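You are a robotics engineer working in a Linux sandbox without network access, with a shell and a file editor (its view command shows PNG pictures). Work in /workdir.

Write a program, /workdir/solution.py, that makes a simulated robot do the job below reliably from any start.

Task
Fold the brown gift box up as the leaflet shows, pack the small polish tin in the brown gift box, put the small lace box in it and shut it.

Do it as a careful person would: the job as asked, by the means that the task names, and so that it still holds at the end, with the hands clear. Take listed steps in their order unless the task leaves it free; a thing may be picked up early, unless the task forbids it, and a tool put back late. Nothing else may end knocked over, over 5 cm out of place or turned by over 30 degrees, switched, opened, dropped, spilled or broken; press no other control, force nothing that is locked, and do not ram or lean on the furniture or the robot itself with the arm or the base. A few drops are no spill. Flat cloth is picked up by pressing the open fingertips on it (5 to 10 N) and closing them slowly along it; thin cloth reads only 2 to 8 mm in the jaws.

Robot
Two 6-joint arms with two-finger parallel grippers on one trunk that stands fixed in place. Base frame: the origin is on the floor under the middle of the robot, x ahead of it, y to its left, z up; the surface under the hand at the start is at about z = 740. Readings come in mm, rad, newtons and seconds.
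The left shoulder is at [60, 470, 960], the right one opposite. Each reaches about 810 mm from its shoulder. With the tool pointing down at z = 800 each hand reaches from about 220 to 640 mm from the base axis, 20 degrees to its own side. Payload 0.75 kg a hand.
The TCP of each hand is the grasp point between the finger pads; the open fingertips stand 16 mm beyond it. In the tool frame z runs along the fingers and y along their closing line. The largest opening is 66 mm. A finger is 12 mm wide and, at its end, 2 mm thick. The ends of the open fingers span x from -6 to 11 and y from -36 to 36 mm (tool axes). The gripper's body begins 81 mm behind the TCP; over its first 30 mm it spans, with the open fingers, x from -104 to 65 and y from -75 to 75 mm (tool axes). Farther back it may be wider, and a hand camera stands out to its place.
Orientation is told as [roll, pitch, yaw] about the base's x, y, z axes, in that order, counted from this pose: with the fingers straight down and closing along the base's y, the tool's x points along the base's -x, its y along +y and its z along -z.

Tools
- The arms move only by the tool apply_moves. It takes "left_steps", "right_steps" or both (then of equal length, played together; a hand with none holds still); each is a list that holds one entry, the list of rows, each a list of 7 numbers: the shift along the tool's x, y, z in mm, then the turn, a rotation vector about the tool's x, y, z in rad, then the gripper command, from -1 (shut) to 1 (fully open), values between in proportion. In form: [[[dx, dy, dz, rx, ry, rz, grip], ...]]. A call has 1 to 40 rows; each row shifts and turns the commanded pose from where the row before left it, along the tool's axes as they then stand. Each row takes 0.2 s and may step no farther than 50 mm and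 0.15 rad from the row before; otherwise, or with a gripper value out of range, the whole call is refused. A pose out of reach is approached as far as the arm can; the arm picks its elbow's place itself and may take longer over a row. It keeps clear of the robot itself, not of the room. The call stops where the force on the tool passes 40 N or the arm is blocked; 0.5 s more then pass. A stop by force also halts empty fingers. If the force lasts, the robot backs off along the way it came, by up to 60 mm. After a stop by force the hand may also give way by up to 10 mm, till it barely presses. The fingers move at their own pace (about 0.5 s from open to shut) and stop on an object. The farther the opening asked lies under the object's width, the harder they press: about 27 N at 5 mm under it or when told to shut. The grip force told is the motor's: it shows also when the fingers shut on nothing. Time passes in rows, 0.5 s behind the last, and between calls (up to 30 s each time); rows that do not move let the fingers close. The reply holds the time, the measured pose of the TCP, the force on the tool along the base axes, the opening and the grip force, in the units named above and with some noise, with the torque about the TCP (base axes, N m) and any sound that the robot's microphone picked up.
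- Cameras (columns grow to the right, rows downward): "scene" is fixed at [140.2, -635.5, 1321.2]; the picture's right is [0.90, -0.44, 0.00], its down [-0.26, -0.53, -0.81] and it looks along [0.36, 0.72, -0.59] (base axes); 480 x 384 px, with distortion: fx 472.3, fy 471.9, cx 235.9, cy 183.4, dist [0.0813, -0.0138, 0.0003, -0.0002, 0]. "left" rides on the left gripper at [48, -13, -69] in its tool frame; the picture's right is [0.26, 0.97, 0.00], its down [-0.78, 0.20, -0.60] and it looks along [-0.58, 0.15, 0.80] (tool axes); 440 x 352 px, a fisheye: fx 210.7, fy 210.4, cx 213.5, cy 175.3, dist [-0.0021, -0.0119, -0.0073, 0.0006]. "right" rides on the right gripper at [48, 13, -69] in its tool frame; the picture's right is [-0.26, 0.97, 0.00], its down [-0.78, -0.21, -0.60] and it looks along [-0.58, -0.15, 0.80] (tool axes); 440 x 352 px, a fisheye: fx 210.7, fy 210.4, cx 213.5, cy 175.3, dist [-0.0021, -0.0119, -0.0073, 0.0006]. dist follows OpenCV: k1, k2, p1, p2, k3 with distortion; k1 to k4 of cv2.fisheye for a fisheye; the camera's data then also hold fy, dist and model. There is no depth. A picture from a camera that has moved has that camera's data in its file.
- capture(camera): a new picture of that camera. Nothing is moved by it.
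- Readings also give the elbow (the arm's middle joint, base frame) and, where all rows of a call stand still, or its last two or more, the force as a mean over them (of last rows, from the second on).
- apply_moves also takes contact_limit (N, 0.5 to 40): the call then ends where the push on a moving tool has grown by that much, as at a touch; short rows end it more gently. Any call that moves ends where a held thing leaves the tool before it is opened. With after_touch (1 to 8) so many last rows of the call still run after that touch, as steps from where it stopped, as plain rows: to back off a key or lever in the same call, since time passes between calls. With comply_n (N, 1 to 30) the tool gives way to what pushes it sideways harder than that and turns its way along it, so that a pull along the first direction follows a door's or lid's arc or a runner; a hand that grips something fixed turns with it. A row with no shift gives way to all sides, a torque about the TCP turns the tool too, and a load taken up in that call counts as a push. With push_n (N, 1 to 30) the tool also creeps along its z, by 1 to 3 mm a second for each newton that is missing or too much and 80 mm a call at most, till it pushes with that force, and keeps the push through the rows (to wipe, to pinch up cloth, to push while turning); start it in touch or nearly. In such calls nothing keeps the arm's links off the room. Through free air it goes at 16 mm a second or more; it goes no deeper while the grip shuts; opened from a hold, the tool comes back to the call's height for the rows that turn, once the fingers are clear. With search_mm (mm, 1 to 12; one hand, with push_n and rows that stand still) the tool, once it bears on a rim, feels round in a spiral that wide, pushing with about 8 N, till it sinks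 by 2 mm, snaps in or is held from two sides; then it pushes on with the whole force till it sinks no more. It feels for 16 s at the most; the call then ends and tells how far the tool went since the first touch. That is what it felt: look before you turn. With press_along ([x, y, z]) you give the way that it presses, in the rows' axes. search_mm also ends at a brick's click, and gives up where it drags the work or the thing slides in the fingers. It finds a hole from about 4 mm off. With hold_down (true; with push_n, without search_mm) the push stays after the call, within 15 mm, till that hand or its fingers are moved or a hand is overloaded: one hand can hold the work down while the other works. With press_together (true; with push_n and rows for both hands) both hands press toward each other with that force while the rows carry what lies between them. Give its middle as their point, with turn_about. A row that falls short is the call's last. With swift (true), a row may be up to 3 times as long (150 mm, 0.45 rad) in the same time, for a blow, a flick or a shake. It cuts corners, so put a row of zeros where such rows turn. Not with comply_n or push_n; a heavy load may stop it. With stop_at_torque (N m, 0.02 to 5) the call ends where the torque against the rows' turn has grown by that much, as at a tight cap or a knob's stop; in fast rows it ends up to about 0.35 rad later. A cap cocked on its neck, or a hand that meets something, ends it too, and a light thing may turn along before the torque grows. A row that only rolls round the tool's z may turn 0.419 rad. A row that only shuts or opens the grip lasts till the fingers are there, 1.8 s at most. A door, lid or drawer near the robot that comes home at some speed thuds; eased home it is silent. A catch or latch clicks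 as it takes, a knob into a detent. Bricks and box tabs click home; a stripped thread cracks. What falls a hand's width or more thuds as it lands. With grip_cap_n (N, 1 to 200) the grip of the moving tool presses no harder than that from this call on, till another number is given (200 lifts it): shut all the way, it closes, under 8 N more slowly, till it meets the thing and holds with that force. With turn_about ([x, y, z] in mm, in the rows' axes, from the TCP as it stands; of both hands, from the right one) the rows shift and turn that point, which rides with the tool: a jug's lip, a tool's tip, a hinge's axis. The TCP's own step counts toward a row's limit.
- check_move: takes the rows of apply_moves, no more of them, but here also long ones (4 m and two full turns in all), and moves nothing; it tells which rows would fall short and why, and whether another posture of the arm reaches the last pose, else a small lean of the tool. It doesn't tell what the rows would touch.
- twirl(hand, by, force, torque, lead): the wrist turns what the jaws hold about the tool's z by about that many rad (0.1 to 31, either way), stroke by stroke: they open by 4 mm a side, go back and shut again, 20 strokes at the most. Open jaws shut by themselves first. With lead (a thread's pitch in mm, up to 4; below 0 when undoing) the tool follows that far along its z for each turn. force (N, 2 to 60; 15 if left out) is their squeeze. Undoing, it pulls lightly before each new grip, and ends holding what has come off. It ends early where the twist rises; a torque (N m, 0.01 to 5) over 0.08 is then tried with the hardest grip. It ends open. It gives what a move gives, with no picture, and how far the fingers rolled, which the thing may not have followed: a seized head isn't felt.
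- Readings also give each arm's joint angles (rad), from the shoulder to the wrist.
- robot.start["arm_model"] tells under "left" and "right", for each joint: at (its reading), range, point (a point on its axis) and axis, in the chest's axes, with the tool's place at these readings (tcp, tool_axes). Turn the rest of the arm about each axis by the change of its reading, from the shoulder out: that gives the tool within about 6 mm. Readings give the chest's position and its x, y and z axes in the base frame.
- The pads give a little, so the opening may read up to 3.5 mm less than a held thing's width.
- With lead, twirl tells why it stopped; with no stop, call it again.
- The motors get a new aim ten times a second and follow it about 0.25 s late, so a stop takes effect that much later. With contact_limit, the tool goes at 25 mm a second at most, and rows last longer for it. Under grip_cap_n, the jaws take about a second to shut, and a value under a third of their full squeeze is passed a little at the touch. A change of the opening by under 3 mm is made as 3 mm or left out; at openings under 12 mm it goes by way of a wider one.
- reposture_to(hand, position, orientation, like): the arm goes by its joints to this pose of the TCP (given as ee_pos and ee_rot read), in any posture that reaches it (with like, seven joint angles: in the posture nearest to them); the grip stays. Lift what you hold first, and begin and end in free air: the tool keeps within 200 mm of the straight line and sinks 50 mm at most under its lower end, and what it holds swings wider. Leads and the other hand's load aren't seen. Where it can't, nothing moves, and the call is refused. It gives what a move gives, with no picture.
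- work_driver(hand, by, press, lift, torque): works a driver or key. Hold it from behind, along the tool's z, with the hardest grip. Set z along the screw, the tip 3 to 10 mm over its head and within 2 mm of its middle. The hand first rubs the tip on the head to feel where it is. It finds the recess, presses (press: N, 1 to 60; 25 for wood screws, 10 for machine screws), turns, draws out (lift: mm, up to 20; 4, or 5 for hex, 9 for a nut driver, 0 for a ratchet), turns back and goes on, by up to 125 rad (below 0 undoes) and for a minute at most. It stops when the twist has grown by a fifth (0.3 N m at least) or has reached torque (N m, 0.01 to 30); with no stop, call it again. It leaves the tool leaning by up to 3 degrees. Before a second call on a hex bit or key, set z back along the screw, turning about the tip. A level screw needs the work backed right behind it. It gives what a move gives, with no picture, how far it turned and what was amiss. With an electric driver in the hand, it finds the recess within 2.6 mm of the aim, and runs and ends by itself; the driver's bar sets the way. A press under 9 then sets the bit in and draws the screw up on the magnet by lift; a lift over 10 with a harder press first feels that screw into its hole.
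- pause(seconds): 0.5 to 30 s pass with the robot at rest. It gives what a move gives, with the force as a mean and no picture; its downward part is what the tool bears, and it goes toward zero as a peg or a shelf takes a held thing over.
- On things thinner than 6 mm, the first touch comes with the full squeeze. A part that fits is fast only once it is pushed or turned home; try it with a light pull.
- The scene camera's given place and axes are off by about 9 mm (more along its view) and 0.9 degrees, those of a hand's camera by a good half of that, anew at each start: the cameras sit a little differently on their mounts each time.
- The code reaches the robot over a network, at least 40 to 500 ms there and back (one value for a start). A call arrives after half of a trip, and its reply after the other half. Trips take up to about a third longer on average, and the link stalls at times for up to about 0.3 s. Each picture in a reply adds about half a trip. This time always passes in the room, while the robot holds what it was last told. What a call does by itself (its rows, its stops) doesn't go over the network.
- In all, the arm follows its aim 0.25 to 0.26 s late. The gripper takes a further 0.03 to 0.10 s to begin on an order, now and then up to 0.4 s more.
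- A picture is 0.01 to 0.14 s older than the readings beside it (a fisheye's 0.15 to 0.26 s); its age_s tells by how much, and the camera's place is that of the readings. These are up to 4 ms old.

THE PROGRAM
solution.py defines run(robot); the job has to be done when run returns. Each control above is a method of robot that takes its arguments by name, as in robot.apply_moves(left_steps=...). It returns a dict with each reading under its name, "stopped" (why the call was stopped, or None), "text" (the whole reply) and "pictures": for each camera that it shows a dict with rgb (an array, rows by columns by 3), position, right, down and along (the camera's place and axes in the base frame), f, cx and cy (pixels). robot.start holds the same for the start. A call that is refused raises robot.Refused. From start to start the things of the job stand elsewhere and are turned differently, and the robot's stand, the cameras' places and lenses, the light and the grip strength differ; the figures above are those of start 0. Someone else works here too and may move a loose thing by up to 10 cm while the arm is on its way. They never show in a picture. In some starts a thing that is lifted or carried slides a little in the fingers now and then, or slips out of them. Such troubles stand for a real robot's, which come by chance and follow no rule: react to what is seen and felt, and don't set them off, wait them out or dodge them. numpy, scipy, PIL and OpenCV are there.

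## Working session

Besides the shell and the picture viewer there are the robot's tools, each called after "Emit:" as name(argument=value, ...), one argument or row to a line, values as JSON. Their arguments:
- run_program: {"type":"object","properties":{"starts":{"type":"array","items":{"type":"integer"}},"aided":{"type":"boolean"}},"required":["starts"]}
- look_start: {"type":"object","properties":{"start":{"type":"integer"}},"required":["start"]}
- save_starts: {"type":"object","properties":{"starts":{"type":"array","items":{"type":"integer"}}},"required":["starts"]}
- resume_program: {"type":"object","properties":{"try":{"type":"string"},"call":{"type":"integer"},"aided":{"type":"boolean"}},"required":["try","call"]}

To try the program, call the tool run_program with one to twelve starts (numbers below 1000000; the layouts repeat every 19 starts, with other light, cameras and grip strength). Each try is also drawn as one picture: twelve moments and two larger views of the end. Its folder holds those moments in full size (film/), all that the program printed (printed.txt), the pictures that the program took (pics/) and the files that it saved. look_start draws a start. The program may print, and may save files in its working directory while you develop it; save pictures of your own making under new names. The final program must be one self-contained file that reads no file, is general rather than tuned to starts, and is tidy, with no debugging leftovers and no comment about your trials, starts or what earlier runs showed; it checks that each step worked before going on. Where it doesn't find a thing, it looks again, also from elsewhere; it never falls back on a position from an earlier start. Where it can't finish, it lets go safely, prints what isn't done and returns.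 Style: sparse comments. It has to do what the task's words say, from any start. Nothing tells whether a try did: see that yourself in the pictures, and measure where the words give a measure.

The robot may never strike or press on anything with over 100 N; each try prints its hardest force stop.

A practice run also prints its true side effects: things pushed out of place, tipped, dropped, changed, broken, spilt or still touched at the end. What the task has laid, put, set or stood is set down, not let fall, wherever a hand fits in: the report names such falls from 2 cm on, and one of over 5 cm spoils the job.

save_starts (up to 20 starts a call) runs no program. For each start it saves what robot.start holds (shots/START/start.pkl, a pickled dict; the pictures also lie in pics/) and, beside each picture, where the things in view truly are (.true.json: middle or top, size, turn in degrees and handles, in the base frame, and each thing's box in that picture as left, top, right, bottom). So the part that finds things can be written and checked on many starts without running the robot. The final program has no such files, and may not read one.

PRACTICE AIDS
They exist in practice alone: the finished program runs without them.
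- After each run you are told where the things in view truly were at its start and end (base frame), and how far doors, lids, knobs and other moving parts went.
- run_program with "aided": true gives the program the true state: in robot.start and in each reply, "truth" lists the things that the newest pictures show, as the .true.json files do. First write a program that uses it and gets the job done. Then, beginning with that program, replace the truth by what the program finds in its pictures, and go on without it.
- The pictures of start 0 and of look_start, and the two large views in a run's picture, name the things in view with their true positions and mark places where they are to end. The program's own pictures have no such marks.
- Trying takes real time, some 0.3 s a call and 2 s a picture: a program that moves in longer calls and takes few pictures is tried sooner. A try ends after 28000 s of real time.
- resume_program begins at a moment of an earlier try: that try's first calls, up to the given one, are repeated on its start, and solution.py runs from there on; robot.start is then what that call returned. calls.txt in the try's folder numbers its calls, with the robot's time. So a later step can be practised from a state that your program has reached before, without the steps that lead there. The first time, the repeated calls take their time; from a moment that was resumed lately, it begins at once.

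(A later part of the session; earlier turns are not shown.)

```bash
cd /workdir; cat src/e_fold.py
```

```text
PRESS, SPAN = 12., 295
STANCES = grid(range(-180, 180, 20), (5, 15, 25, 35, 45), range(-180, 180, 45))
SHUT_HEIGHT = 50.
PUSHED_EDGES = {0: (-134, 49), 90: (0, -167), 180: (134, 49), 270: (0, 277)}
ROLLED = {'front wall': 90, 'wall top': 90, 'inner wall': 90}


def family(name):
    """A panel with all that hang on it."""
    return [name] + [k for child in CREASES if PANELS[child][0] == name for k in family(child)]


def slope_of(box):
    """The lid's angle from the table behind it: 180 when shut."""
    return box['back wall'] + box['lid']


def standoff(Rs, outward, normal, up):
    """How far a pad's tip stays from a face that the finger's last millimetres touch; outward is from its mate."""
    corners = np.array([(x, y, -u) for u in (0, up) for x in (-5 - .35 * u, 5 + .3 * u) for y in (.09 * u, 2 + .43 * u)])
    n = np.einsum('...ji,...j->...i', Rs, normal)
    n[..., 1] *= np.sign(np.einsum('...j,...j', Rs[..., 1], outward))
    return CARD / 2 - (n @ corners.T).min(-1)


def against(way, force, share=1.):
    """Waypoints for the hand that holds the box down: it leans against the other's pushes."""
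    return [to(force=-force * UP - share * push * [1, 1, 0]) for *_, push in way]


class Folder(Seer):
    def crease_frame(self, name):
        """Axes along the crease, outward and up, and its middle on the table."""
        _, at, axes, _ = PANELS[name]
        return self.box.axes() @ axes, self.box.at(at)

    def swung(self, name, angles):
        """A panel and all that hang on it, as blocks, at other angles."""
        return self.box.but(angles).blocks(set(PANELS) - set(family(name)))

    def plan_press(self, hand, spots, blocks, balls, height=CARD, order=.05, edge=8):
        """Where and how the shut fingers can press the card at one of the spots, given on the flat blank."""
        spots = self.box.at([(x, y, height) for x, y in spots])
        spots = spots[inside(self.rims, spots) > edge]
        Rs = aim(STANCES[:, 0], STANCES[:, 1], 0, STANCES[:, 2])
        liking = np.tile(STANCES[:, 1] / 60, len(spots)) + np.repeat(np.arange(len(spots)) * order, len(Rs))
        low = 5 * abs(Rs[:, 2, 0]) + 2 * abs(Rs[:, 2, 1])
        p = (spots[:, None] + low[:, None] * UP).reshape(-1, 3)
        Rs = np.tile(Rs, (len(spots), 1, 1))
        i, cost = self.choose(hand, np.stack([p, p + 50 * UP, hover(p, Rs)], 1), Rs, 0., liking, blocks, balls, span=SPAN)
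        return p[i], Rs[i], cost

    def press(self, hand, p, R, force=PRESS, slow=14, exact=False):
        self.travel(hand, hover(p, R), R, 0., self.box.blocks())
        self.move({hand: [to(p + 50 * UP), to(p + slow * UP)]}, 15, exact=exact)
        self.move({hand: [to(p), to(force=-force * UP)]}, 5, rest=1)

    def feel_table(self, hand, p):
        """How far from p the tip meets the table; the card is too thin to go by the pictures alone."""
        self.move({hand: to(p - UP, force=-6 * UP)}, 3, rest=2)
        off = self.arm[hand].tip()[0][2] - p[2]
        self.note('table', round(off, 1))  # dev
        return np.clip(off, -4.5, 5.5) * UP

    def scoops(self, name, tilts, places):
        """Tool axes with one pad facing the crease, and that finger's tip from the tips' middle at full width."""
        axes, _ = self.crease_frame(name)
        c = grid((0,), tilts, range(-48, 49, 8), (-90, 90), places)
        Rs = axes @ aim(c[:, 0] - 90, c[:, 1], c[:, 2], c[:, 3])
        finger = Rs[:, :, 1] * np.sign(Rs[:, :, 1] @ axes[:, 1])[:, None]
        return c, Rs, finger

    @staticmethod
    def under(length, angle, tilt):
        """Where the tip is, outward and up from the crease, with the panel on it at this angle."""
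        t, ramp = rad(angle), rad(85 - tilt)
        slope = np.maximum(t, ramp)
        depth = np.interp(angle, (40, 100), (20, 11))
        out = length * np.cos(t) - depth * np.cos(slope) + CARD / 2 * np.sin(t)
        return out, np.maximum(2, length * np.sin(t) - depth * np.sin(slope) + CARD / 2 * (1 - np.cos(t)))

    def flat_under(self, name):
        """The box as it stands while the panel's parent is pressed to the table."""
        if PANELS[name][0] == 'lid':
            return self.box.but({'rock': max(self.box['lid'] - 6, 0), 'lid': max(self.box['lid'] - 6, 0)})
        return self.box.but({'rock': 0})

    def plan_crease(self, hand, name, top, dwell):
        """The folding hand's tool axes and path, and the holding hand's poses."""
        parent, at, local, _ = PANELS[name]
        rocking = parent == 'base' and self.box[name] < 18 and self.box['rock'] < 3
        raised, flat = self.flat_under('lid flap') if rocking else self.box, self.flat_under(name)
        length = 101 if name == 'front wall' else length_of(name)
        axes, origin = self.crease_frame(name)
        places = (0, -30, 30, -50 * np.sign(local[1, 0])) if 'side' in name else (0, -15, 10) if 'wing' in name else (0, -25, 25)
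        c, Rs, finger = self.scoops(name, (30, 36, 42, 48), places)
        drop = 5 * abs(Rs[:, 2, 0])

        def middle(out, up, width=WIDE):
            return origin + np.stack([c[:, 4], out + 0 * drop, up + drop], -1) @ axes.T - finger * width / 2

        edge = raised.on(name, at + np.c_[c[:, 4], c[:, 4] * 0 + length, c[:, 4] * 0] @ local.T)
        edge = (edge - origin) @ axes
        gap = -finger[:, 2] * WIDE
        entry = np.maximum(edge[:, 2] - np.minimum(gap * .6, 20), 2)
        inward = (edge[:, 2] - entry - 3) * np.tan(rad(c[:, 1] + 5))
        outside = middle(edge[:, 1] + 14, entry)
        way = np.stack([hover(outside, Rs), outside + 50 * UP, outside, middle(edge[:, 1] - inward, entry)], 1)
        angles = np.linspace(25, top, int(top / 10))
        widths = np.interp(angles, (70, 130), (WIDE, 24))
        arc = np.stack([middle(*self.under(length, t, c[:, 1]), w) for t, w in zip(angles, widths)], 1)
        liking = ((c[:, 1] - 44) / 9) ** 2 + abs(c[:, 2]) / 60 + np.maximum(0, 22 - edge[:, 2]) / 6 + 9 * (gap < 19)
        blocks = flat.blocks(family(name)) + raised.blocks(family(name) + ['base', parent])
        i, cost = self.choose(hand, np.concatenate([way, arc[:, ::-3]], 1), Rs, np.r_[[WIDE] * 4, widths[::-3]], liking, blocks)

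        swept = self.arm[hand].balls(arc[i, ::-2], Rs[i], widths[::-2])
        blocks = flat.blocks([parent]) + [b for t in (60, 100, 140, top) if t <= top for b in self.swung(name, {**flat.v, name: t})]
        spots = [(at + local @ (a, -d, 0))[:2] for d in (47, 67, 87, 107) for a in (0, 30, -30, 52, -52)]
        spots = [(x, y) for x, y in spots if parent == 'base' or abs(x) < 60 and 150 < y < 205]
        *hold, more = self.plan_press(OTHER[hand], spots, blocks, swept, **({} if parent == 'base' else dict(order=.15, edge=50)))
        rocker = None
        if rocking:
            spots = [(x, y) for y in (165, 145, 190) for x in (0, 35, -35, 65, -65)]
            rocker = self.plan_press(OTHER[hand], spots, raised.blocks(['lid']), self.arm[hand].balls(way[i], Rs[i], WIDE))[:2]
        return dict(name=name, top=top, dwell=dwell, R=Rs[i], way=way[i], arc=list(zip(arc[i], widths, angles)),
                    hold=hold, rocker=rocker, wedged=hand, cost=cost + more)

    def crease(self, hand, plan):
        """Gets a finger under the panel and folds it over while the other hand holds its parent down."""
        other, name, rocker, lid = OTHER[hand], plan['name'], plan['rocker'], self.box['lid']
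        if rocker:
            # Pressing the raised lid flat tips the base up, which lets the finger in.
            self.press(other, *rocker, 4, 40)
            self.box = self.flat_under('lid flap')
            self.glance(hand, loose={'rock': (0, 24), 'lid': (0, 24)})
            if self.box['rock'] < 4:
                raise Trouble('the base does not tip up')
            plan = self.plan_crease(hand, name, plan['top'], plan['dwell'])
        way = plan['way']
        self.travel(hand, way[0], plan['R'], WIDE, self.box.blocks())
        self.move({hand: [to(way[1]), to(way[2])]}, 12, exact=True)
        self.move({hand: to(way[3])}, 6)
        if rocker:
            self.rise(other)
            self.box = self.box.but({'rock': 0, 'lid': lid})
        hold = PRESS if PANELS[name][0] == 'base' else 16
        self.press(other, *plan['hold'], hold, 35)
        self.note('held')  # dev
        axes, begin, moved = self.crease_frame(name)[0], self.box[name], 0
        if 'wing' in name:
            self.box = self.flat_under(name).but({name: max(begin, 20)})
            moved = self.drift(hand, PANELS[name][1], {'rock': (4, 20), 'lid': (4, 20)})
        ahead = [to(p + moved, None, w, np.interp(t, (115, 150), (2, 5)) * axes @ [0, -np.sin(rad(t)), np.cos(rad(t))])
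                 for p, w, t in plan['arc'] if t > begin - 10]
        for k in range(0, len(ahead), 3):
            self.move({hand: ahead[k:k + 3], other: against(ahead[k:k + 3], hold, .6)}, 7)
        self.note('top')  # dev
        if plan['dwell']:
            self.pause(plan['dwell'])
        stays = max(.55 * plan['top'] - 4, begin)
        back = [to(p + moved, None, w, np.zeros(3)) for p, w, t in plan['arc'] if t > stays - 30][::-1]
        self.move({hand: back + [to(back[-1][0] + 6 * axes[:, 1])], other: to(force=-hold * UP)}, 9)
        self.rise(hand)
        self.rise(other)

    def plan_lift(self, hand, place):
        """One pad bears on the far edge of the lid's flap and carries it up by friction."""
        axes, origin = self.crease_frame('lid')
        c, Rs, finger = self.scoops('lid', (12, 18), (place,))
        drop = 5 * abs(Rs[:, 2, 0])
        reach = length_of('lid') + length_of('lid flap')

        def middle(radius, t):
            at = np.stack([c[:, 4], radius * np.cos(t) + 0 * drop, radius * np.sin(t) + drop], -1)
            return origin + at @ axes.T - finger * WIDE / 2

        angles = rad(np.r_[self.box['lid'] * (self.box['lid'] > 3) + np.array([0, 5]), 20, 30, 40, 48, 55])
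        outside = middle(reach + 9, angles[0])
        ways = np.stack([hover(outside, Rs), outside + 15 * UP, outside] + [middle(reach - .5, t) for t in angles]
                        + [middle(reach + 30, angles[-1])], 1)
        liking = abs(c[:, 1] - 12) / 60 + abs(c[:, 2]) / 15 + abs(c[:, 4]) / 100
        i, cost = self.choose(hand, ways, Rs, WIDE, liking, [], span=SPAN)
        blocks = self.box.but({'lid': 60}).blocks(['back wall', 'base'])
        swept = self.arm[hand].balls(ways[i, 2:], Rs[i], WIDE)
        spots = [(place + x, y) for x in (0, 25, -25) for y in (88, 45, 0)]
        *hold, more = self.plan_press(OTHER[hand], spots, blocks, swept, order=.2)
        pushes = [-7 * axes @ [0, np.cos(t), np.sin(t)] for t in angles]
        return dict(R=Rs[i], way=ways[i], pushes=pushes, hold=hold, cost=cost + more)

    def lift_lid(self, hand, plan):
        """Bends the lid's crease till it keeps an angle: that makes the lid a handle and a lever."""
        other, pushes = OTHER[hand], plan['pushes']
        self.press(other, *plan['hold'], 18)
        self.travel(hand, plan['way'][0], plan['R'], WIDE, self.box.blocks(), rest=2)
        way = plan['way'] + self.drift(hand, PANELS['lid flap'][1])
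        self.move({hand: to(way[1])}, exact=True)
        way = way + self.feel_table(hand, way[2]) - .5 * UP
        self.move({hand: [to(way[2], force=-3 * UP), to(way[3], force=pushes[0] - 3 * UP)]}, 3, rest=1)
        self.note('touch', (self.box.axes().T @ (self.arm[hand].tip()[0] - way[3])).round(1))  # dev
        self.move({hand: [to(p, force=push) for p, push in zip(way[4:], pushes[1:])]}, 7)
        self.note('top')  # dev
        self.move({hand: [to(force=np.zeros(3)), to(way[-1])]}, 10)
        self.rise(other)

    def plan_push(self, hand, azimuth, distance):
        """Both fingertips bear on a straight edge of the flat blank, either side of its weight, and slide it along."""
        axes = self.box.axes() @ turn(2, rad(azimuth))
        c = grid(range(-40, 41, 10), (0, 180), (WIDE, 44), (0, -10, 10))
        Rs = axes @ aim(0, c[:, 0], 0, c[:, 1])
        p = self.box.at([*PUSHED_EDGES[azimuth], 0]) + np.c_[-5 + 0 * c[:, 3], c[:, 3], 5 * abs(Rs[:, 2, 0])] @ axes.T
        ahead = axes[:, 0]
        ways = np.stack([hover(p - 12 * ahead, Rs), p - 12 * ahead + 15 * UP, p - 12 * ahead, p + distance / 2 * ahead,
                         p + distance * ahead, hover(p + (distance - 8) * ahead, Rs)], 1)
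        liking = abs(c[:, 0]) / 30 + (WIDE - c[:, 2]) / 30 + abs(c[:, 3]) / 20
        i, cost = self.choose(hand, ways, Rs, c[:, 2:3], liking, [], jump=1, span=SPAN)
        x, y, _ = self.box.at([0, 0, 0]) + distance * ahead
        return dict(way=ways[i], R=Rs[i], width=c[i, 2], ahead=ahead, after={'x': x, 'y': y}, cost=cost)

    def push(self, hand, plan):
        way, ahead = plan['way'], plan['ahead']
        self.make_way(hand, way, [plan['R']] * len(way), WIDE, self.box.blocks())
        self.travel(hand, way[0], plan['R'], plan['width'], self.box.blocks())
        self.move({hand: to(way[1])}, exact=True)
        way = way + self.feel_table(hand, way[2])
        self.move({hand: [to(way[2], force=-2 * UP), to(way[4], force=-2 * UP + 2 * ahead)]}, 6, rest=2)
        self.note('pushed')  # dev
        self.move({hand: to(way[4] - 8 * ahead, force=np.zeros(3))}, 4)
        self.rise(hand)

    def handles(self):
        """Where the blank can be gripped: panel, tool axes, liking, the way in and the lift."""
        found = []
        if self.box['lid flap'] < 40:
            c, Rs, _ = self.scoops('lid flap', (36, 44, 52), (0, 25, -25, 45, -45))
            out = self.box.axes()[:, 1]
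            p = self.box.on('lid flap', np.c_[c[:, 4], c[:, 4] * 0 + 260, c[:, 4] * 0])
            liking = 1 + abs(c[:, 1] - 46) / 15 + abs(c[:, 2]) / 40 + abs(c[:, 4]) / 100
            found.append(('lid', Rs, liking, [p + 70 * UP + 14 * out, p + 25 * UP + 14 * out, p], 25 * UP - 12 * out))
        for name in ('left side', 'right side', 'front wall'):
            if self.box[name] > 65 and (name != 'front wall' or self.box['inner wall'] > 80):
                axes, origin = self.crease_frame(name)
                c, Rs, _ = self.scoops(name, (0, 10, -10), (0, 22, -22))
                off = -3.3 if name == 'front wall' else 28 / np.tan(rad(self.box[name]))
                p = origin + np.c_[c[:, 4], c[:, 4] * 0 + off, c[:, 4] * 0 + 28] @ axes.T
                liking = abs(c[:, 1]) / 10 + abs(c[:, 2]) / 40 + abs(c[:, 4]) / 60
                found.append((name, Rs, liking, [p + 70 * UP, p + 32 * UP, p], 3 * UP))
        return found

    def plan_shift(self, hand, route):
        """A grip and a way that slide the box through these places."""
        start, plans = self.box.at([0, 0, 0]), []
        for name, Rs, liking, way, lift in self.handles():
            stages = [(self.box, p) for p in way] + [(box, way[-1] + lift) for box in route] + [(route[-1], p) for p in way[::-1]]
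            spins = [box.axes() @ self.box.axes().T for box, _ in stages]
            ways = np.stack([(p - start) @ S.T + box.at([0, 0, 0]) for (box, p), S in zip(stages, spins)], 1)
< truncated lines 258-328 >
...ARD / 2])) @ inward + np.interp(over, (60, 100, 150), (25, 14, 8))
            widths.append(np.clip(behind / (finger @ inward), 30, WIDE))
            ways.append(tip - finger * widths[-1][:, None] / 2)
            Rs.append(tool)
            pushes.append(R[:, 2] * np.interp(over, (5, 15, 40, 100, 150), (1, 4, 4, 2, 3)))
        ways = np.stack([ways[0] + 50 * UP - 30 * inward, ways[0] + 20 * pushes[0] / -norm(pushes[0])] + ways, 1)
        Rs, widths = np.stack(Rs[:1] * 2 + Rs, 1), np.stack(widths[:1] * 2 + widths, 1)
        liking = (24 - c[:, 0]) / 8 + (c[:, 1] / 28) ** 2
        blocks = self.box.blocks(family('front wall') + ['left front ear', 'right front ear'])
        i, cost = self.choose(hand, ways, Rs, widths, liking, blocks)
        swept = self.arm[hand].balls(ways[i, ::2], Rs[i, ::2], widths[i, ::2])
        spots = [(x, y) for x in (place * .6, 0, -place * .6) for y in (25, 40, 10)] + [(0, 54)]
        blocks = self.box.blocks(['base']) + [b for over in (10, 35, 60, 90) for b in self.swung(
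            'front wall', {'front wall': 92, 'wall top': over * .8, 'inner wall': over * .2})]
        *hold, more = self.plan_press(OTHER[hand], spots, blocks, swept)
        more += self.plan_seat(OTHER[hand], swept[-1])[2]
        way = [to(*w) for w in zip(ways[i], Rs[i], widths[i], [np.zeros(3)] * 2 + pushes)]
        return dict(way=way, down=2 + np.argmax(stages[:, 1] > 100), hold=hold, cost=cost + more,
                    sprung={'front wall': 50, 'wall top': 55, 'inner wall': 25})

    def plan_seat(self, hand, balls):
        """A press on the wall's top, with the fingertips lying across it."""
        box = self.box.but({**ROLLED, 'wall top': 70, 'inner wall': 110})
        c = grid((0, 180, 30, 150), (10, 20, 30, 38), (0, 10, -10), (90, -90, 60, -60, 120, -120), (50, -50, 62, -62, 72, -72))
        Rs = box.axes() @ aim(*c[:, :4].T)
        p = box.at(np.c_[c[:, 4], 0 * c[:, 4] - 61, 53 + 5 * abs(Rs[:, 2, 0])])
        liking = c[:, 1] / 40 + abs(c[:, 2]) / 15 + abs(Rs[:, :, 0] @ box.axes()[:, 0]) * 1.5 + (c[:, 0] % 180 > 0)
        liking[inside(self.rims, p) < 15] = np.inf
        blocks = box.blocks(family('front wall') + ['left front ear', 'right front ear'])
        i, cost = self.choose(hand, np.stack([p, p + 50 * UP, hover(p, Rs)], 1), Rs, 0., liking, blocks, balls)
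        return p[i], Rs[i], cost

    def roll(self, hand, plan):
        """Rolls the inner wall over the ears and presses its tabs into the floor."""
        other, arm, way = OTHER[hand], self.arm[hand], plan['way']
        self.press(other, *plan['hold'], force=20)
        self.travel(hand, *way[0][:3], self.box.blocks())
        self.move({hand: way[1]}, 12, exact=True)
        over, down = way[2:plan['down']], way[plan['down']:]
        self.move({hand: over, other: against(over, 20)}, 5, persist=2)
        self.note('over')  # dev
        self.move({hand: down, other: against(down, 20)}, 2.5, persist=3)
        self.note('down')  # dev
        if arm.tip()[0][2] - arm.goal()[0][2] > 20:
            raise Trouble('the inner wall does not go over')
        clicks = self.clicks
        self.pinch_wall(hand)
        self.rise(other)
        p, R = arm.tip()
        inward = R[:, 1] * np.sign(R[:, 1] @ self.box.axes()[:, 1])
        centre = p + inward * 63.3 - self.box.axes()[:, 0] * (self.box.axes()[:, 0] @ (p - self.box.at([0, 0, 0])))
        self.box = self.box.but({'x': centre[0], 'y': centre[1], 'yaw': deg(np.arctan2(-inward[0], inward[1])) % 360, **ROLLED})
        self.press(other, *self.plan_seat(other, self.balls_of(hand))[:2], 12, exact=True)
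        for force in (18, 21, 21):
            self.grip(hand, 0, 5, grip_cap_n=3)
            self.move({other: to(force=-force * UP)}, 5, rest=3)
            self.note('seat', arm.opening)  # dev
            self.move({other: to(force=-6 * UP)}, 5)
            if self.clicks > clicks:
                break
            self.grip(hand, 0, 5, grip_cap_n=200)
        self.grip(hand, 30, 4, grip_cap_n=200)
        self.note('seated')  # dev
        self.rise(other)
        self.home(other)
        self.rise(hand)

    def pinch_wall(self, hand):
        """The tabs drag on the floor, so the jaws go low and rock, which lifts the inner wall."""
        arm, along = self.arm[hand], self.box.axes()[:, 0]
        p, R = arm.goal()

        def rocked(angle, width=None, force=None):
            return {hand: to(p, from_vec(along * rad(angle)) @ R, width, force)}

        self.move({hand: to(force=-5 * UP), OTHER[hand]: to(force=-20 * UP)}, persist=2)
        for attempt in range(4):
            self.grip(hand, 0, 5, persist=2)
            self.note('pinched', arm.opening)  # dev
            for angle in (4, 8, 12, 16):
                if arm.opening > 10.5:
                    self.move(rocked(angle, force=np.zeros(3)), 2, rest=1, persist=2)
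            self.note('rocked', arm.opening)  # dev
            if arm.opening > 11:
                self.pause(5)
                self.note('waited', arm.opening)  # dev
            if arm.opening < 11:
                break
            p = p - 2 * UP * (attempt < 2)
            self.grip(hand, 28, 2, persist=2)
            self.move(rocked(-3, force=-4 * UP), 3, persist=2)
            self.bear_down(hand, 2)
            self.note('lowered', arm.opening)  # dev
        self.move(rocked(4, force=np.zeros(3)), 3, persist=2)
        self.note('level', arm.opening)  # dev
        if not 4 < arm.opening < 12:
            raise Trouble('the double wall is not between the fingers')

    def tipped(self, wall, lid):
        """The box tipped backward, with these angles in its creases and the lid flat on the table."""
        box = self.box.but({'rock': wall + lid, 'back wall': wall, 'lid': lid})
        x, y, z = self.box.at([0, LID_CREASE, CARD / 2]) - box.on('lid', [0, LID_CREASE, 0])
        return box.but({'x': box['x'] + x, 'y': box['y'] + y, 'z': box['z'] + z})

    def plan_back(self, hand, side):
        """The jaws take a side wall and tip the whole box backward, while the lid is held down."""
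        c = grid((44, 36, 28), (0, 8, -8), (0, 180), (-22, -8))
        stages = [(wall, 0) for wall in np.linspace(0, 84, 11)] + [(50, 34), (48, 14)]
        boxes = [self.tipped(*stage) for stage in stages]
        spots = np.c_[side * 86.6 + 0 * c[:, 3], c[:, 3], 27 + 0 * c[:, 3]]
        ways = np.stack([box.on('base', spots) for box in boxes], 1)
        ways = np.concatenate([ways[:, :1] + [75 * UP, 32 * UP], ways], 1)
        Rs = np.stack([box.frames()['base'][0] @ aim(90, *c[:, :3].T) for box in boxes[:1] * 2 + boxes], 1)
        widths = [36] * 2 + [0] * len(boxes)
        i, cost = self.choose(hand, ways, Rs, widths, (44 - c[:, 0]) / 20 + abs(c[:, 1]) / 8 + (c[:, 3] + 22) / 30, [], jump=1)
        blocks = [b for box in boxes[::5] for b in box.blocks(['back wall', 'lid'])]
        spots = [(-side * x, y) for y in (160, 190) for x in (0, 20, 35)]
        *hold, more = self.plan_press(OTHER[hand], spots, blocks, self.arm[hand].balls(ways[i, 2::2], Rs[i, 2::2], 0.), edge=35)
        pushes = [self.box.axes() @ [0, min(wall / 6, 4.5), -wall / 13] for wall, _ in stages[:-2]]
        return dict(way=[to(*w, 0 * UP) for w in zip(ways[i], Rs[i], widths)], pushes=pushes, boxes=boxes, hold=hold, cost=cost + more)

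    def raise_back(self, hand, plan):
        other, way, arc, boxes = OTHER[hand], plan['way'], plan['way'][2:], plan['boxes']
        flat = int(self.box['back wall'] / 8.4 + .5)
        self.travel(hand, *way[0][:3], self.box.blocks())
        self.move({hand: [way[1], to(arc[0][0])]}, 10)
        self.grip(hand, 0)
        self.move({hand: arc[:flat + 1]}, 8)
        self.box = boxes[flat]
        self.press(other, *plan['hold'], 18, 35)
        self.note('held', self.arm[hand].opening)  # dev
        ahead = [(*waypoint[:3], push) for waypoint, push in zip(arc, plan['pushes'])][flat:]
        self.move({hand: ahead, other: against(ahead, 18, .6)}, 7)
        self.note('top')  # dev
        self.pause(8)
        self.move({hand: arc[-2], other: to(force=-18 * UP)}, 6)
        self.note('lid')  # dev
        self.pause(6)
        self.move({hand: arc[-1]}, 8)
        self.box = boxes[-1]
        self.rise(other)
        self.home(other)
        self.note('free')  # dev
        self.box = boxes[0]
        self.move({hand: arc[6::-1]}, 8)
        self.grip(hand, 30)
        self.move({hand: way[1::-1]}, 8)

    def closing(self, slope, flap=None, forward=0):
        """The box while its lid, at this angle from the table, is being shut."""
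        wall = np.interp(slope, (min(slope_of(self.box), 129), 130), (self.box['back wall'], 90))
        x, y, _ = self.box.at([0, -forward, 0])
        flap = flap or min(self.box['lid flap'], 62)
        return self.box.but({'x': x, 'y': y, 'rock': 0, 'back wall': wall, 'lid': slope - wall, 'lid flap': flap})

    def front_ways(self, slope):
        """For the hand in front: to be a stop, back for a look, round the flap and down with it, and out."""
        stages = [(slope, flap) for flap in np.linspace(min(self.box['lid flap'], 62) - 25, 125, 5)]
        stages += [(max(slope + 1, 151), 125), (max(slope + 3, 155), 124), (max(slope + 3, 161), 120), (168, 108)]
        tuck = [self.closing(at, flap).on('lid flap', [0, 237.3 + np.interp(at, (152, 161, 168), (30, 22, 13)), -CARD / 2 - 3.5])
                for at, flap in stages]
        stop, back, out = [self.box.at([(0, y, z) for y, z in way]) for way in (
            [(-110, 100), (-86, 24), (-74, 24)], [(-100, 40), (-115, 130)], [(-76, 62), (-100, 90)])]
        return stop, back, tuck, out

    def plan_shut(self, hand):
        """One hand lies astride the lid's crease; the other is a stop, and then tucks the flap in."""
        axes = self.box.axes()
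        half = int(np.clip(slope_of(self.box), 151, 166))
        slopes = np.r_[np.linspace(slope_of(self.box) - 10, half, 8), np.maximum((153.5, 157, 163, 170), half)]
        c = grid((0,), range(-24, 25, 8), (90, -90))
        ways, Rs, widths = [], [], []
        for slope in slopes:
            box = self.closing(slope)
            upper = box.on('lid', [0, LID_CREASE + 57, -CARD / 2 - 1.5])
            lower = self.closing(max(slope, 153)).on('back wall', [0, 102, -CARD / 2 - 2])
            across = axes.T @ (self.closing(max(slope, 153)).on('lid', [0, LID_CREASE + 57, -CARD / 2 - 1.5]) - lower)
            tool = axes @ aim(-90, np.interp(slope, (80, 153), (22, 0)) + deg(np.arctan2(across[2], -across[1])), c[:, 1], c[:, 2])
            finger = tool[:, :, 1] * np.sign(tool[:, 2:, 1])
            widths.append(norm(across) - np.interp(slope, (35, 70), (26, 0)))
            ways.append(upper - finger * widths[-1] / 2 - tool[:, :, 2] * 5 * abs(np.sin(rad(c[:, 1:2]))))
            Rs.append(tool)
        ways = np.stack([ways[0] + 40 * UP + 50 * axes[:, 1]] + ways, 1)
        Rs, widths = np.stack(Rs[:1] + Rs, 1), widths[:1] + widths
        i, cost = self.choose(hand, ways, Rs, widths, abs(c[:, 1]) / 12, self.box.blocks(family('back wall') + ['base']))
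        swept = self.arm[hand].balls(ways[i, -5:], Rs[i, -5:], widths[-5:])

        way = np.concatenate(self.front_ways(half - 4))
        s = grid((90,), (36, 44, 52), range(-16, 17, 8), (0, 180))
        tools = axes @ aim(*s.T)
        liking = abs(s[:, 2]) / 10 + abs(s[:, 1] - 48) / 15
        k, more = self.choose(OTHER[hand], np.tile(way, (len(s), 1, 1)), tools, 30., liking, [], swept)
        return dict(way=[to(*w) for w in zip(ways[i], Rs[i], widths)], half=half, R=tools[k], wedged=OTHER[hand], cost=cost + more)

    def shut(self, hand, plan):
        """Brings the lid down with its flap inside the front wall; it then stands a little ajar."""
        other, arm, way, ahead = OTHER[hand], self.arm[hand], plan['way'], self.box.axes()[:, 1]
        stop, back = self.front_ways(plan['half'])[:2]
        self.travel(other, stop[0], plan['R'], 30., self.box.blocks())
        self.move({other: [to(p) for p in stop[1:]]}, 8)
        self.travel(hand, *way[0][:3], self.box.blocks())
        self.move({hand: way[1]}, 10, exact=True)
        self.move({hand: way[2:8]}, 6, rest=2)
        # Going back up would overshoot and free the box, so what the hand is off comes out of the way still left.
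        lift = np.clip(way[7][0][2] - arm.tip()[0][2] - 1, -5, 7) * UP
        way = [to(p + lift, R, width) for p, R, width, _ in way[8:]]
        self.move({hand: way[0]}, 6, rest=1)
        self.note('half', lift[2].round())  # dev
        self.move({other: [to(p) for p in back]}, 10, rest=2)
        seen = self.likeliest(other, [self.closing(plan['half'] + more, forward=4.5) for more in range(-14, 4)])
        tuck, out = self.front_ways(slope_of(seen))[2:]
        if self.spoil: self.spoil, tuck, out = self.spoil - 1, [p - 11 * ahead for p in tuck], out - [8 * ahead, 0 * UP]  # dev
        self.move({other: to(tuck[0])}, 10, exact=True)
        # The back wall of a lid that has been down before gives way more.
        deeper = 3 * (self.box['lid'] > 30)

        def following(p):
            return p + (deeper + np.clip((arm.tip()[0] - arm.goal()[0]) @ ahead, 0, 6)) * ahead

        for p, push in zip(tuck[1:5], (.5, 2, 3, 3.5)):
            self.move({other: to(following(p), force=push * ahead), hand: to(force=-.7 * push * ahead)}, 4, rest=1)
        self.note('tucked')  # dev
        for waypoint, p in zip(way[1:], tuck[5:]):
            self.move({hand: to(*waypoint[:3], -3 * ahead - 3 * UP), other: to(following(p), force=3 * ahead)}, 4, rest=1)
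            self.note('down')  # dev
        self.bear_down(hand, 4, 2)
        self.move({other: to(out[0], force=np.zeros(3)), hand: to(force=arm.force * UP)}, 3, rest=1)
        self.move({other: to(out[1])}, 8)
        self.note('out')  # dev
        self.rise(hand)
        self.rise(other)

    def bear_down(self, hand, within, steps=4):
        """Presses harder, step by step, till the hand has come down to its goal."""
        arm = self.arm[hand]
        for _ in range(steps):
            if arm.tip()[0][2] - arm.goal()[0][2] < within:
                break
            self.move({hand: to(force=arm.force - 2.5 * UP)}, rest=2)
            self.note('bear')  # dev

    def plan_latch(self, hand):
        """A press on the front of a lid that is tucked in but stands ajar."""
        p, R, cost = self.plan_press(hand, [(0, -36)], self.box.blocks(['lid']), self.balls_of(OTHER[hand]), SHUT_HEIGHT)
        return dict(p=p, R=R, cost=cost)

    def latch(self, hand, plan):
        p = plan['p']
        self.press(hand, p + 18 * UP, plan['R'], 0, 27, exact=True)
        self.note('front')  # dev
        # A flap that has caught on the wall's top holds the lid higher, and must not be crushed.
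        if self.arm[hand].tip()[0][2] < p[2] + 25:
            self.move({hand: to(p)}, 5, rest=2)
            self.bear_down(hand, 2)
        self.rise(hand)
```

```bash
cd /workdir; sed -n 196,275p src/e_fold.py
```

```text
        self.travel(hand, plan['way'][0], plan['R'], WIDE, self.box.blocks(), rest=2)
        way = plan['way'] + self.drift(hand, PANELS['lid flap'][1])
        self.move({hand: to(way[1])}, exact=True)
        way = way + self.feel_table(hand, way[2]) - .5 * UP
        self.move({hand: [to(way[2], force=-3 * UP), to(way[3], force=pushes[0] - 3 * UP)]}, 3, rest=1)
        self.note('touch', (self.box.axes().T @ (self.arm[hand].tip()[0] - way[3])).round(1))  # dev
        self.move({hand: [to(p, force=push) for p, push in zip(way[4:], pushes[1:])]}, 7)
        self.note('top')  # dev
        self.move({hand: [to(force=np.zeros(3)), to(way[-1])]}, 10)
        self.rise(other)

    def plan_push(self, hand, azimuth, distance):
        """Both fingertips bear on a straight edge of the flat blank, either side of its weight, and slide it along."""
        axes = self.box.axes() @ turn(2, rad(azimuth))
        c = grid(range(-40, 41, 10), (0, 180), (WIDE, 44), (0, -10, 10))
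        Rs = axes @ aim(0, c[:, 0], 0, c[:, 1])
        p = self.box.at([*PUSHED_EDGES[azimuth], 0]) + np.c_[-5 + 0 * c[:, 3], c[:, 3], 5 * abs(Rs[:, 2, 0])] @ axes.T
        ahead = axes[:, 0]
        ways = np.stack([hover(p - 12 * ahead, Rs), p - 12 * ahead + 15 * UP, p - 12 * ahead, p + distance / 2 * ahead,
                         p + distance * ahead, hover(p + (distance - 8) * ahead, Rs)], 1)
        liking = abs(c[:, 0]) / 30 + (WIDE - c[:, 2]) / 30 + abs(c[:, 3]) / 20
        i, cost = self.choose(hand, ways, Rs, c[:, 2:3], liking, [], jump=1, span=SPAN)
        x, y, _ = self.box.at([0, 0, 0]) + distance * ahead
        return dict(way=ways[i], R=Rs[i], width=c[i, 2], ahead=ahead, after={'x': x, 'y': y}, cost=cost)

    def push(self, hand, plan):
        way, ahead = plan['way'], plan['ahead']
        self.make_way(hand, way, [plan['R']] * len(way), WIDE, self.box.blocks())
        self.travel(hand, way[0], plan['R'], plan['width'], self.box.blocks())
        self.move({hand: to(way[1])}, exact=True)
        way = way + self.feel_table(hand, way[2])
        self.move({hand: [to(way[2], force=-2 * UP), to(way[4], force=-2 * UP + 2 * ahead)]}, 6, rest=2)
        self.note('pushed')  # dev
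        self.move({hand: to(way[4] - 8 * ahead, force=np.zeros(3))}, 4)
        self.rise(hand)

    def handles(self):
        """Where the blank can be gripped: panel, tool axes, liking, the way in and the lift."""
        found = []
        if self.box['lid flap'] < 40:
            c, Rs, _ = self.scoops('lid flap', (36, 44, 52), (0, 25, -25, 45, -45))
            out = self.box.axes()[:, 1]
            p = self.box.on('lid flap', np.c_[c[:, 4], c[:, 4] * 0 + 260, c[:, 4] * 0])
            liking = 1 + abs(c[:, 1] - 46) / 15 + abs(c[:, 2]) / 40 + abs(c[:, 4]) / 100
            found.append(('lid', Rs, liking, [p + 70 * UP + 14 * out, p + 25 * UP + 14 * out, p], 25 * UP - 12 * out))
        for name in ('left side', 'right side', 'front wall'):
            if self.box[name] > 65 and (name != 'front wall' or self.box['inner wall'] > 80):
                axes, origin = self.crease_frame(name)
                c, Rs, _ = self.scoops(name, (0, 10, -10), (0, 22, -22))
                off = -3.3 if name == 'front wall' else 28 / np.tan(rad(self.box[name]))
                p = origin + np.c_[c[:, 4], c[:, 4] * 0 + off, c[:, 4] * 0 + 28] @ axes.T
                liking = abs(c[:, 1]) / 10 + abs(c[:, 2]) / 40 + abs(c[:, 4]) / 60
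                found.append((name, Rs, liking, [p + 70 * UP, p + 32 * UP, p], 3 * UP))
        return found

    def plan_shift(self, hand, route):
        """A grip and a way that slide the box through these places."""
        start, plans = self.box.at([0, 0, 0]), []
        for name, Rs, liking, way, lift in self.handles():
            stages = [(self.box, p) for p in way] + [(box, way[-1] + lift) for box in route] + [(route[-1], p) for p in way[::-1]]
            spins = [box.axes() @ self.box.axes().T for box, _ in stages]
            ways = np.stack([(p - start) @ S.T + box.at([0, 0, 0]) for (box, p), S in zip(stages, spins)], 1)
            Rs = np.stack([S @ Rs for S in spins], 1)
            own = self.box.blocks(family(name) + ['base'] if name == 'lid' else [name, 'wall top', 'inner wall'])
            liking = liking + np.where(clearance(self.arm[hand].balls(way[-1], Rs[:, 0], 36.), own) > 0, 0, np.inf)
            with contextlib.suppress(Blocked):
                i, cost = self.choose(hand, ways, Rs, 36., liking, [], jump=.7)
                widths = [40] * 3 + [0] * (len(route) + 1) + [36] * 2
                plans.append(dict(way=[to(*w) for w in zip(ways[i], Rs[i], widths)], bends={'lid flap': 10} if name == 'lid' else {}, cost=cost))
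        if not plans:
            raise Blocked('nowhere to grip the box')
        return min(plans, key=lambda plan: plan['cost'])

    def shift(self, hand, plan):
        """Takes a raised panel by its faces and slides the box to a new place."""
        way = plan['way']
        self.make_way(hand, [w[0] for w in way], [w[1] for w in way], 36., self.box.blocks())
        self.travel(hand, *way[0][:3], self.box.blocks())
        self.move({hand: way[1:3]}, 10)
        self.move({hand: [to(width=0), way[3]]}, 5, rest=3)
```

```bash
cd /workdir; cat src/g_job.py
```

```text
# Places (x, y, yaw) of the box where the two arms have most room for each stage.
FOR_SIDES, FOR_FRONT, FOR_FLAP, FOR_LID = (425, -20, 135), (420, 20, 197), (400, 90, 195), (415, 60, 145)
LIFT_PLACES, PUSH_LENGTHS = (0, 25, -25, 45, -45), (25, 50, 75, 100, 130, 160, 200)
EASY = 2.3


def pose_of(box):
    return np.array([box['x'], box['y'], box['yaw']])


def moved(box, pose):
    return box.but(dict(zip(('x', 'y', 'yaw'), pose)))


def apart(a, b):
    """How far two poses of the box are from each other; a degree counts as 2.5 mm."""
    d = np.subtract(a, b)
    return np.hypot(norm(d[..., :2], axis=-1), 2.5 * deg(wrap(rad(d[..., 2]))))


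class Job(Packer):
    def __init__(self, robot):
        super().__init__(robot)
        self.place, self.random = None, np.random.default_rng(0)

    def room_for(self, box):
        """How far the box, standing there, keeps from other things, and how safely its weight is on the table."""
        Rs, ts = stacked(box)
        points = np.einsum('nij,nj->ni', Rs[OWNER[::3]], SPOT[::3]) + ts[OWNER[::3]]
        support = inside(self.rims, box.at([(0, 0, 0), (0, LID_CREASE, 0)])) - (56, 6)
        return np.r_[distance_to(self.fixtures(), points).min(), support]

    def route_to(self, pose):
        """Of many bowed ways to slide the box to a pose, the straightest that touches nothing."""
        here, least = pose_of(self.box), np.minimum(10, self.room_for(self.box) - 2)
        span = np.r_[(pose - here)[:2], deg(wrap(rad(pose[2] - here[2])))]
        t = np.linspace(0, 1, max(9, int(apart(pose, here) / 25)))[:, None]
        bows = np.r_[[(0, 0, 0)], self.random.normal(size=(150, 3)) * (50, 50, 15)]
        for bow in bows[np.argsort(apart(bows, 0))]:
            route = [moved(self.box, p) for p in here + t * span + 4 * t * (1 - t) * bow]
            if all((self.room_for(box) >= least).all() for box in route[1:]):
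                return route
        raise Blocked('no clear way for the box')

    def plan_leg(self, pose):
        """The longest part of the way to a pose that one grip can do."""
        route = self.route_to(pose)
        for count in range(len(route), 3, -2):
            with contextlib.suppress(Blocked):
                hand, plan = self.cheapest(self.plan_shift, [route[:count]])
                return hand, plan, {**plan['bends'], **dict(zip(('x', 'y', 'yaw'), pose_of(route[count - 1])))}
        raise Blocked('nowhere to grip the box')

    def plan_at(self, box, planner, options):
        here, self.box = self.box, box
        try:
            return self.cheapest(planner, *options)
        finally:
            self.box = here

    def best_place(self, place, planner, options, inertia):
        """Weighs the ease of a step against the way there: first about the usual place, then all over the table.

        Gives the pose, and the first leg toward it unless the box had best stay."""
        here = pose_of(self.box)

        def offers(poses):
            poses = onto_table(self.rims, poses, 72)
            return list(zip((np.minimum(apart(poses, place), 150) + apart(poses, here) / 8) / 30, map(tuple, poses)))

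        queue = offers(np.r_[place + grid(range(-20, 81, 10), range(-90, 61, 15), range(-24, 25, 6)),
                             self.random.uniform((280, -300, 0), (620, 300, 360), (2500, 3))])
        queue.append(((min(apart(here, place), 150) - inertia) / 30, None))
        best, least, tried = None, np.inf, np.empty((0, 3))
        while queue:
            queue.sort(key=lambda offer: -offer[0])
            price, pose = queue.pop()
            if price + EASY >= least:
                break
            with contextlib.suppress(Blocked):
                box = moved(self.box, pose or here)
                if pose:
                    far = max(norm(box.at([0, 0, 0]) - arm.shoulder) for arm in self.arm.values()) > 860
                    if far or (apart(tried, pose) < 18).any() or self.room_for(box).min() < 14:
                        continue
                tried = np.r_[tried, [pose or here]]
                total = price + max(self.plan_at(box, planner, options)[1]['cost'], EASY)
                if total < least:
                    best, least = (pose, pose and self.plan_leg(np.array(pose))), total
                if total < least + 1:
                    queue += offers(pose_of(box) + grid((-20, 0, 20), (-20, 0, 20), (-8, 0, 8)))
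        self.note('search', len(tried), best and best[0] and np.round(best[0]), round(least, 1))  # dev
        if best is None:
            raise Blocked('there is no place on the table where the arms could do it')
        return best

    def bring(self, place, planner, options, anew):
        """Slides the box to where a step can be done well, and plans the step there."""
        for _ in range(5):
            place, leg = self.best_place(place, planner, options, 25 if anew else 45)
            if not leg:
                break
            self.note('shift', leg[0], np.round([leg[2][k] for k in ('x', 'y', 'yaw')]), round(leg[1]['cost'], 1))  # dev
            self.act(self.shift, *leg)
            anew = False
        return self.cheapest(planner, *options)

    def ease_of_start(self, box):
        """What it costs to raise the lid of the flat blank there and take hold of it."""
        with contextlib.suppress(Blocked):
            raised = box.but({'lid': 16})
            return self.plan_at(box, self.plan_lift, [LIFT_PLACES])[1]['cost'] + self.plan_at(raised, self.plan_shift, [[[raised]]])[1]['cost']
        return 30 + apart(pose_of(box), FOR_SIDES) / 20

    def plan_nudge(self, hand, azimuth, distance, more):
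        """A push, priced by how good a start it leads to, with so many more pushes after it."""
        plan = self.plan_push(hand, azimuth, distance)
        there = self.box.but(plan['after'])
        if (self.room_for(there) < np.minimum(self.room_for(self.box), 14) - 2).any():
            raise Blocked('no room for the blank')
        ease = self.ease_of_start(there)
        if more and ease > 5:
            with contextlib.suppress(Blocked):
                ease = min(ease, self.plan_at(there, self.plan_nudge, [PUSHED_EDGES, PUSH_LENGTHS, [more - 1]])[1]['cost'])
        return {**plan, 'cost': ease + .5 + plan['cost'] / 3 + distance / 200}

    def nudge(self):
        """Pushes the flat blank to where the hands can get at its lid."""
        for _ in range(4):
            ease = self.ease_of_start(self.box)
            self.note('ease', round(ease, 1))  # dev
            if ease < 6:
                return
            with contextlib.suppress(Blocked):
                hand, plan = self.cheapest(self.plan_nudge, PUSHED_EDGES, PUSH_LENGTHS, [1])
                if plan['cost'] < ease:
                    self.note('push', hand, np.round(list(plan['after'].values())), round(plan['cost'], 1))  # dev
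                    self.act(self.push, hand, plan, plan['after'])
                    continue
            return

    def act(self, action, hand, plan, after):
        """Does an action and looks at the outcome; after holds what it ought to change."""
        before, smooth = self.box, True
        try:
            action(hand, plan)
        except Trouble as why:
            print(f'{action.__name__}: {why}')
            self.note('TROUBLE', str(why)[:110])  # dev
            self.retreat(hand, plan.get('wedged'))
            smooth = False
        self.box = self.box.but({**{k: before[k] for k in ('z', 'rock', *CREASES)}, **after})
        self.home(hand, OTHER[hand])
        others = [before] * bool(after) + [before.but(plan['sprung'])] if 'sprung' in plan else [before] * bool(after)
        self.look({k: (-70 if 'ear' in k else 0, 130) for k in after if k in CREASES}, others)
        return smooth

    def attempt(self, planner, action, after, place=None, options=(), anew=False):
        if place:
            hand, plan = self.bring(place, planner, options, anew or place != self.place)
            self.place = place
        else:
            hand, plan = self.cheapest(planner, *options)
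        self.note('do', action.__name__, hand, round(plan['cost'], 1))  # dev
        self.act(action, hand, plan, after)

    def step(self, done, *how):
        """Plans and acts till the pictures show that it is done."""
        for count in range(4):
            if not done(self.box):
                self.attempt(*how, anew=count > 0)
        if not done(self.box):
            raise Trouble('it did not take')

    def start_lid(self):
        if self.box['lid'] < 12:
            self.nudge()
        self.step(lambda box: box['lid'] > 12, self.plan_lift, self.lift_lid, {'lid': 16}, None, [LIFT_PLACES])

    def fold(self, name, place, top, dwell, least, after):
        self.step(lambda box: box[name] > least, lambda hand: self.plan_crease(hand, name, top, dwell), self.crease, after, place)

    def side(self, which):
        self.fold(which + ' side', FOR_SIDES, 165, 28, 84, {which + ' side': 91, which + ' front ear': -25, which + ' back ear': -25})

    def ear(self, name, place):
        side = PANELS[name][0]
        self.step(lambda box: box[name] > 78, self.plan_ear, self.fold_ear, {name: 90, side: self.box[side]}, place, [[name]])

    def front(self):
        self.fold('front wall', FOR_FRONT, 92, 2, 33, {'front wall': 44, 'wall top': 8, 'inner wall': 3})

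    def double_wall(self):
        self.step(lambda box: box['front wall'] > 80 and box['wall top'] + box['inner wall'] > 165,
                  self.plan_roll, self.roll, ROLLED, FOR_FRONT, [(40, -40)])

    def wing(self, which, place):
        self.fold(which + ' lid wing', place, 160, 14, 80, {which + ' lid wing': 98})

    def flap(self):
        self.fold('lid flap', FOR_FLAP, 130, 0, 45, {'lid flap': 56})

    def back(self):
        self.step(lambda box: box['back wall'] > 27, self.plan_back, self.raise_back, {'back wall': 37, 'lid': 12}, FOR_LID, [(1, -1)])

    def pack(self, name):
        def plan_all(_, names):
            return dict(cost=max(self.cheapest(self.plan_carry, [k], [self.berths(k)])[1]['cost'] for k in names))

        loose = [k for k in WARES if not self.packed(k)]
        for names in [loose, [name]] * (name in loose):
            with contextlib.suppress(Blocked):
                self.bring(pose_of(self.box), plan_all, [[names]], False)
                break
        if name in loose:
            self.transfer(name, self.berths, self.packed)

    def close(self):
        """Tucks the flap in and presses the lid home; a flap left outside lets it spring open again."""
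        self.things.clear()
        after, pressed = {'back wall': 88, 'lid': 92, 'lid flap': 86}, False
        for _ in range(8):
            slope = slope_of(self.box)
            if pressed and slope > 176:
                return
            pressed = slope > 165 and (slope > 172 or not pressed)
            if pressed:
                self.attempt(self.plan_latch, self.latch, after)
            else:
                self.attempt(self.plan_shut, self.shut, after, FOR_LID)
        raise Trouble('the lid does not stay shut')

    def transfer(self, name, berths, there):
        """Carries a thing to one of its berths; one that got away is looked for and taken again."""
        for _ in range(6):
            try:
                hand, plan = self.cheapest(self.plan_carry, [name], [berths(name)])
            except Blocked:
                if there(name):
                    return
                raise
            self.note(name, hand, round(plan['cost'], 1), np.round(plan['berth']))  # dev
            if self.act(self.carry, hand, plan, {}) and there(name):
                return
            self.locate(name, self.things[name][0])
            if there(name):
                return
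        raise Trouble(f'the {name} cannot be brought to its place')

    def clear_space(self):
        """Puts aside a thing that lies where the arms work together, or at the very end of their reach."""
        for name in WARES:
            place = self.things[name][0]
            reach = min(norm((place - arm.shoulder)[:2]) for arm in self.arm.values())
            if norm(place - onto_table(self.rims, MIDDLE, 70)) < 200 or reach > 620:
                with contextlib.suppress(Blocked):
                    self.transfer(name, self.lay_bys, lambda name: norm(self.things[name][0] - place) > 110)

    def steps(self):
        return [('finding the things', self.get_bearings),
                ('making room', self.clear_space),
                ('raising the lid', self.start_lid),
                ('folding up the left side', self.side, 'left'),
                ('folding up the right side', self.side, 'right'),
                ('making more room', self.clear_space),
                ('folding in the right front ear', self.ear, 'right front ear', FOR_SIDES),
                ('folding in the left back ear', self.ear, 'left back ear', FOR_SIDES),
                ('folding in the left front ear', self.ear, 'left front ear', FOR_FRONT),
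                ('folding in the right back ear', self.ear, 'right back ear', FOR_FRONT),
                ('folding up the front wall', self.front),
                ('rolling the inner wall over', self.double_wall),
                ('folding the right lid wing', self.wing, 'right', FOR_FLAP),
                ('folding the lid flap', self.flap),
                ('folding the left lid wing', self.wing, 'left', FOR_LID),
                ('raising the back wall', self.back),
                ('packing the tin', self.pack, 'tin'),
                ('packing the lace box', self.pack, 'lace box'),
                ('shutting the box', self.close)]

    def insist(self, what, step, *details):
        """A step that fails is begun once more, after the hands have drawn back and looked again."""
        self.mark(what)  # dev
        try:
            step(*details)
        except (Trouble, self.robot.Refused) as why:
            print(f'{what}: {why}; once more')
            self.note('INSIST', str(why)[:110])  # dev
            self.retreat('left')
            if step != self.get_bearings:
                self.home(*HANDS)
                self.look()
            step(*details)


def run(robot):
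    job = Job(robot)
    steps = job.steps()
    try:
        while steps:
            job.insist(*steps[0])
            del steps[0]
        print('The box is folded, packed and shut.')
    except Exception as why:
        print(f'Stopped: {why}. Not done:', ', '.join(step[0] for step in steps))
            job.retreat('left')
```

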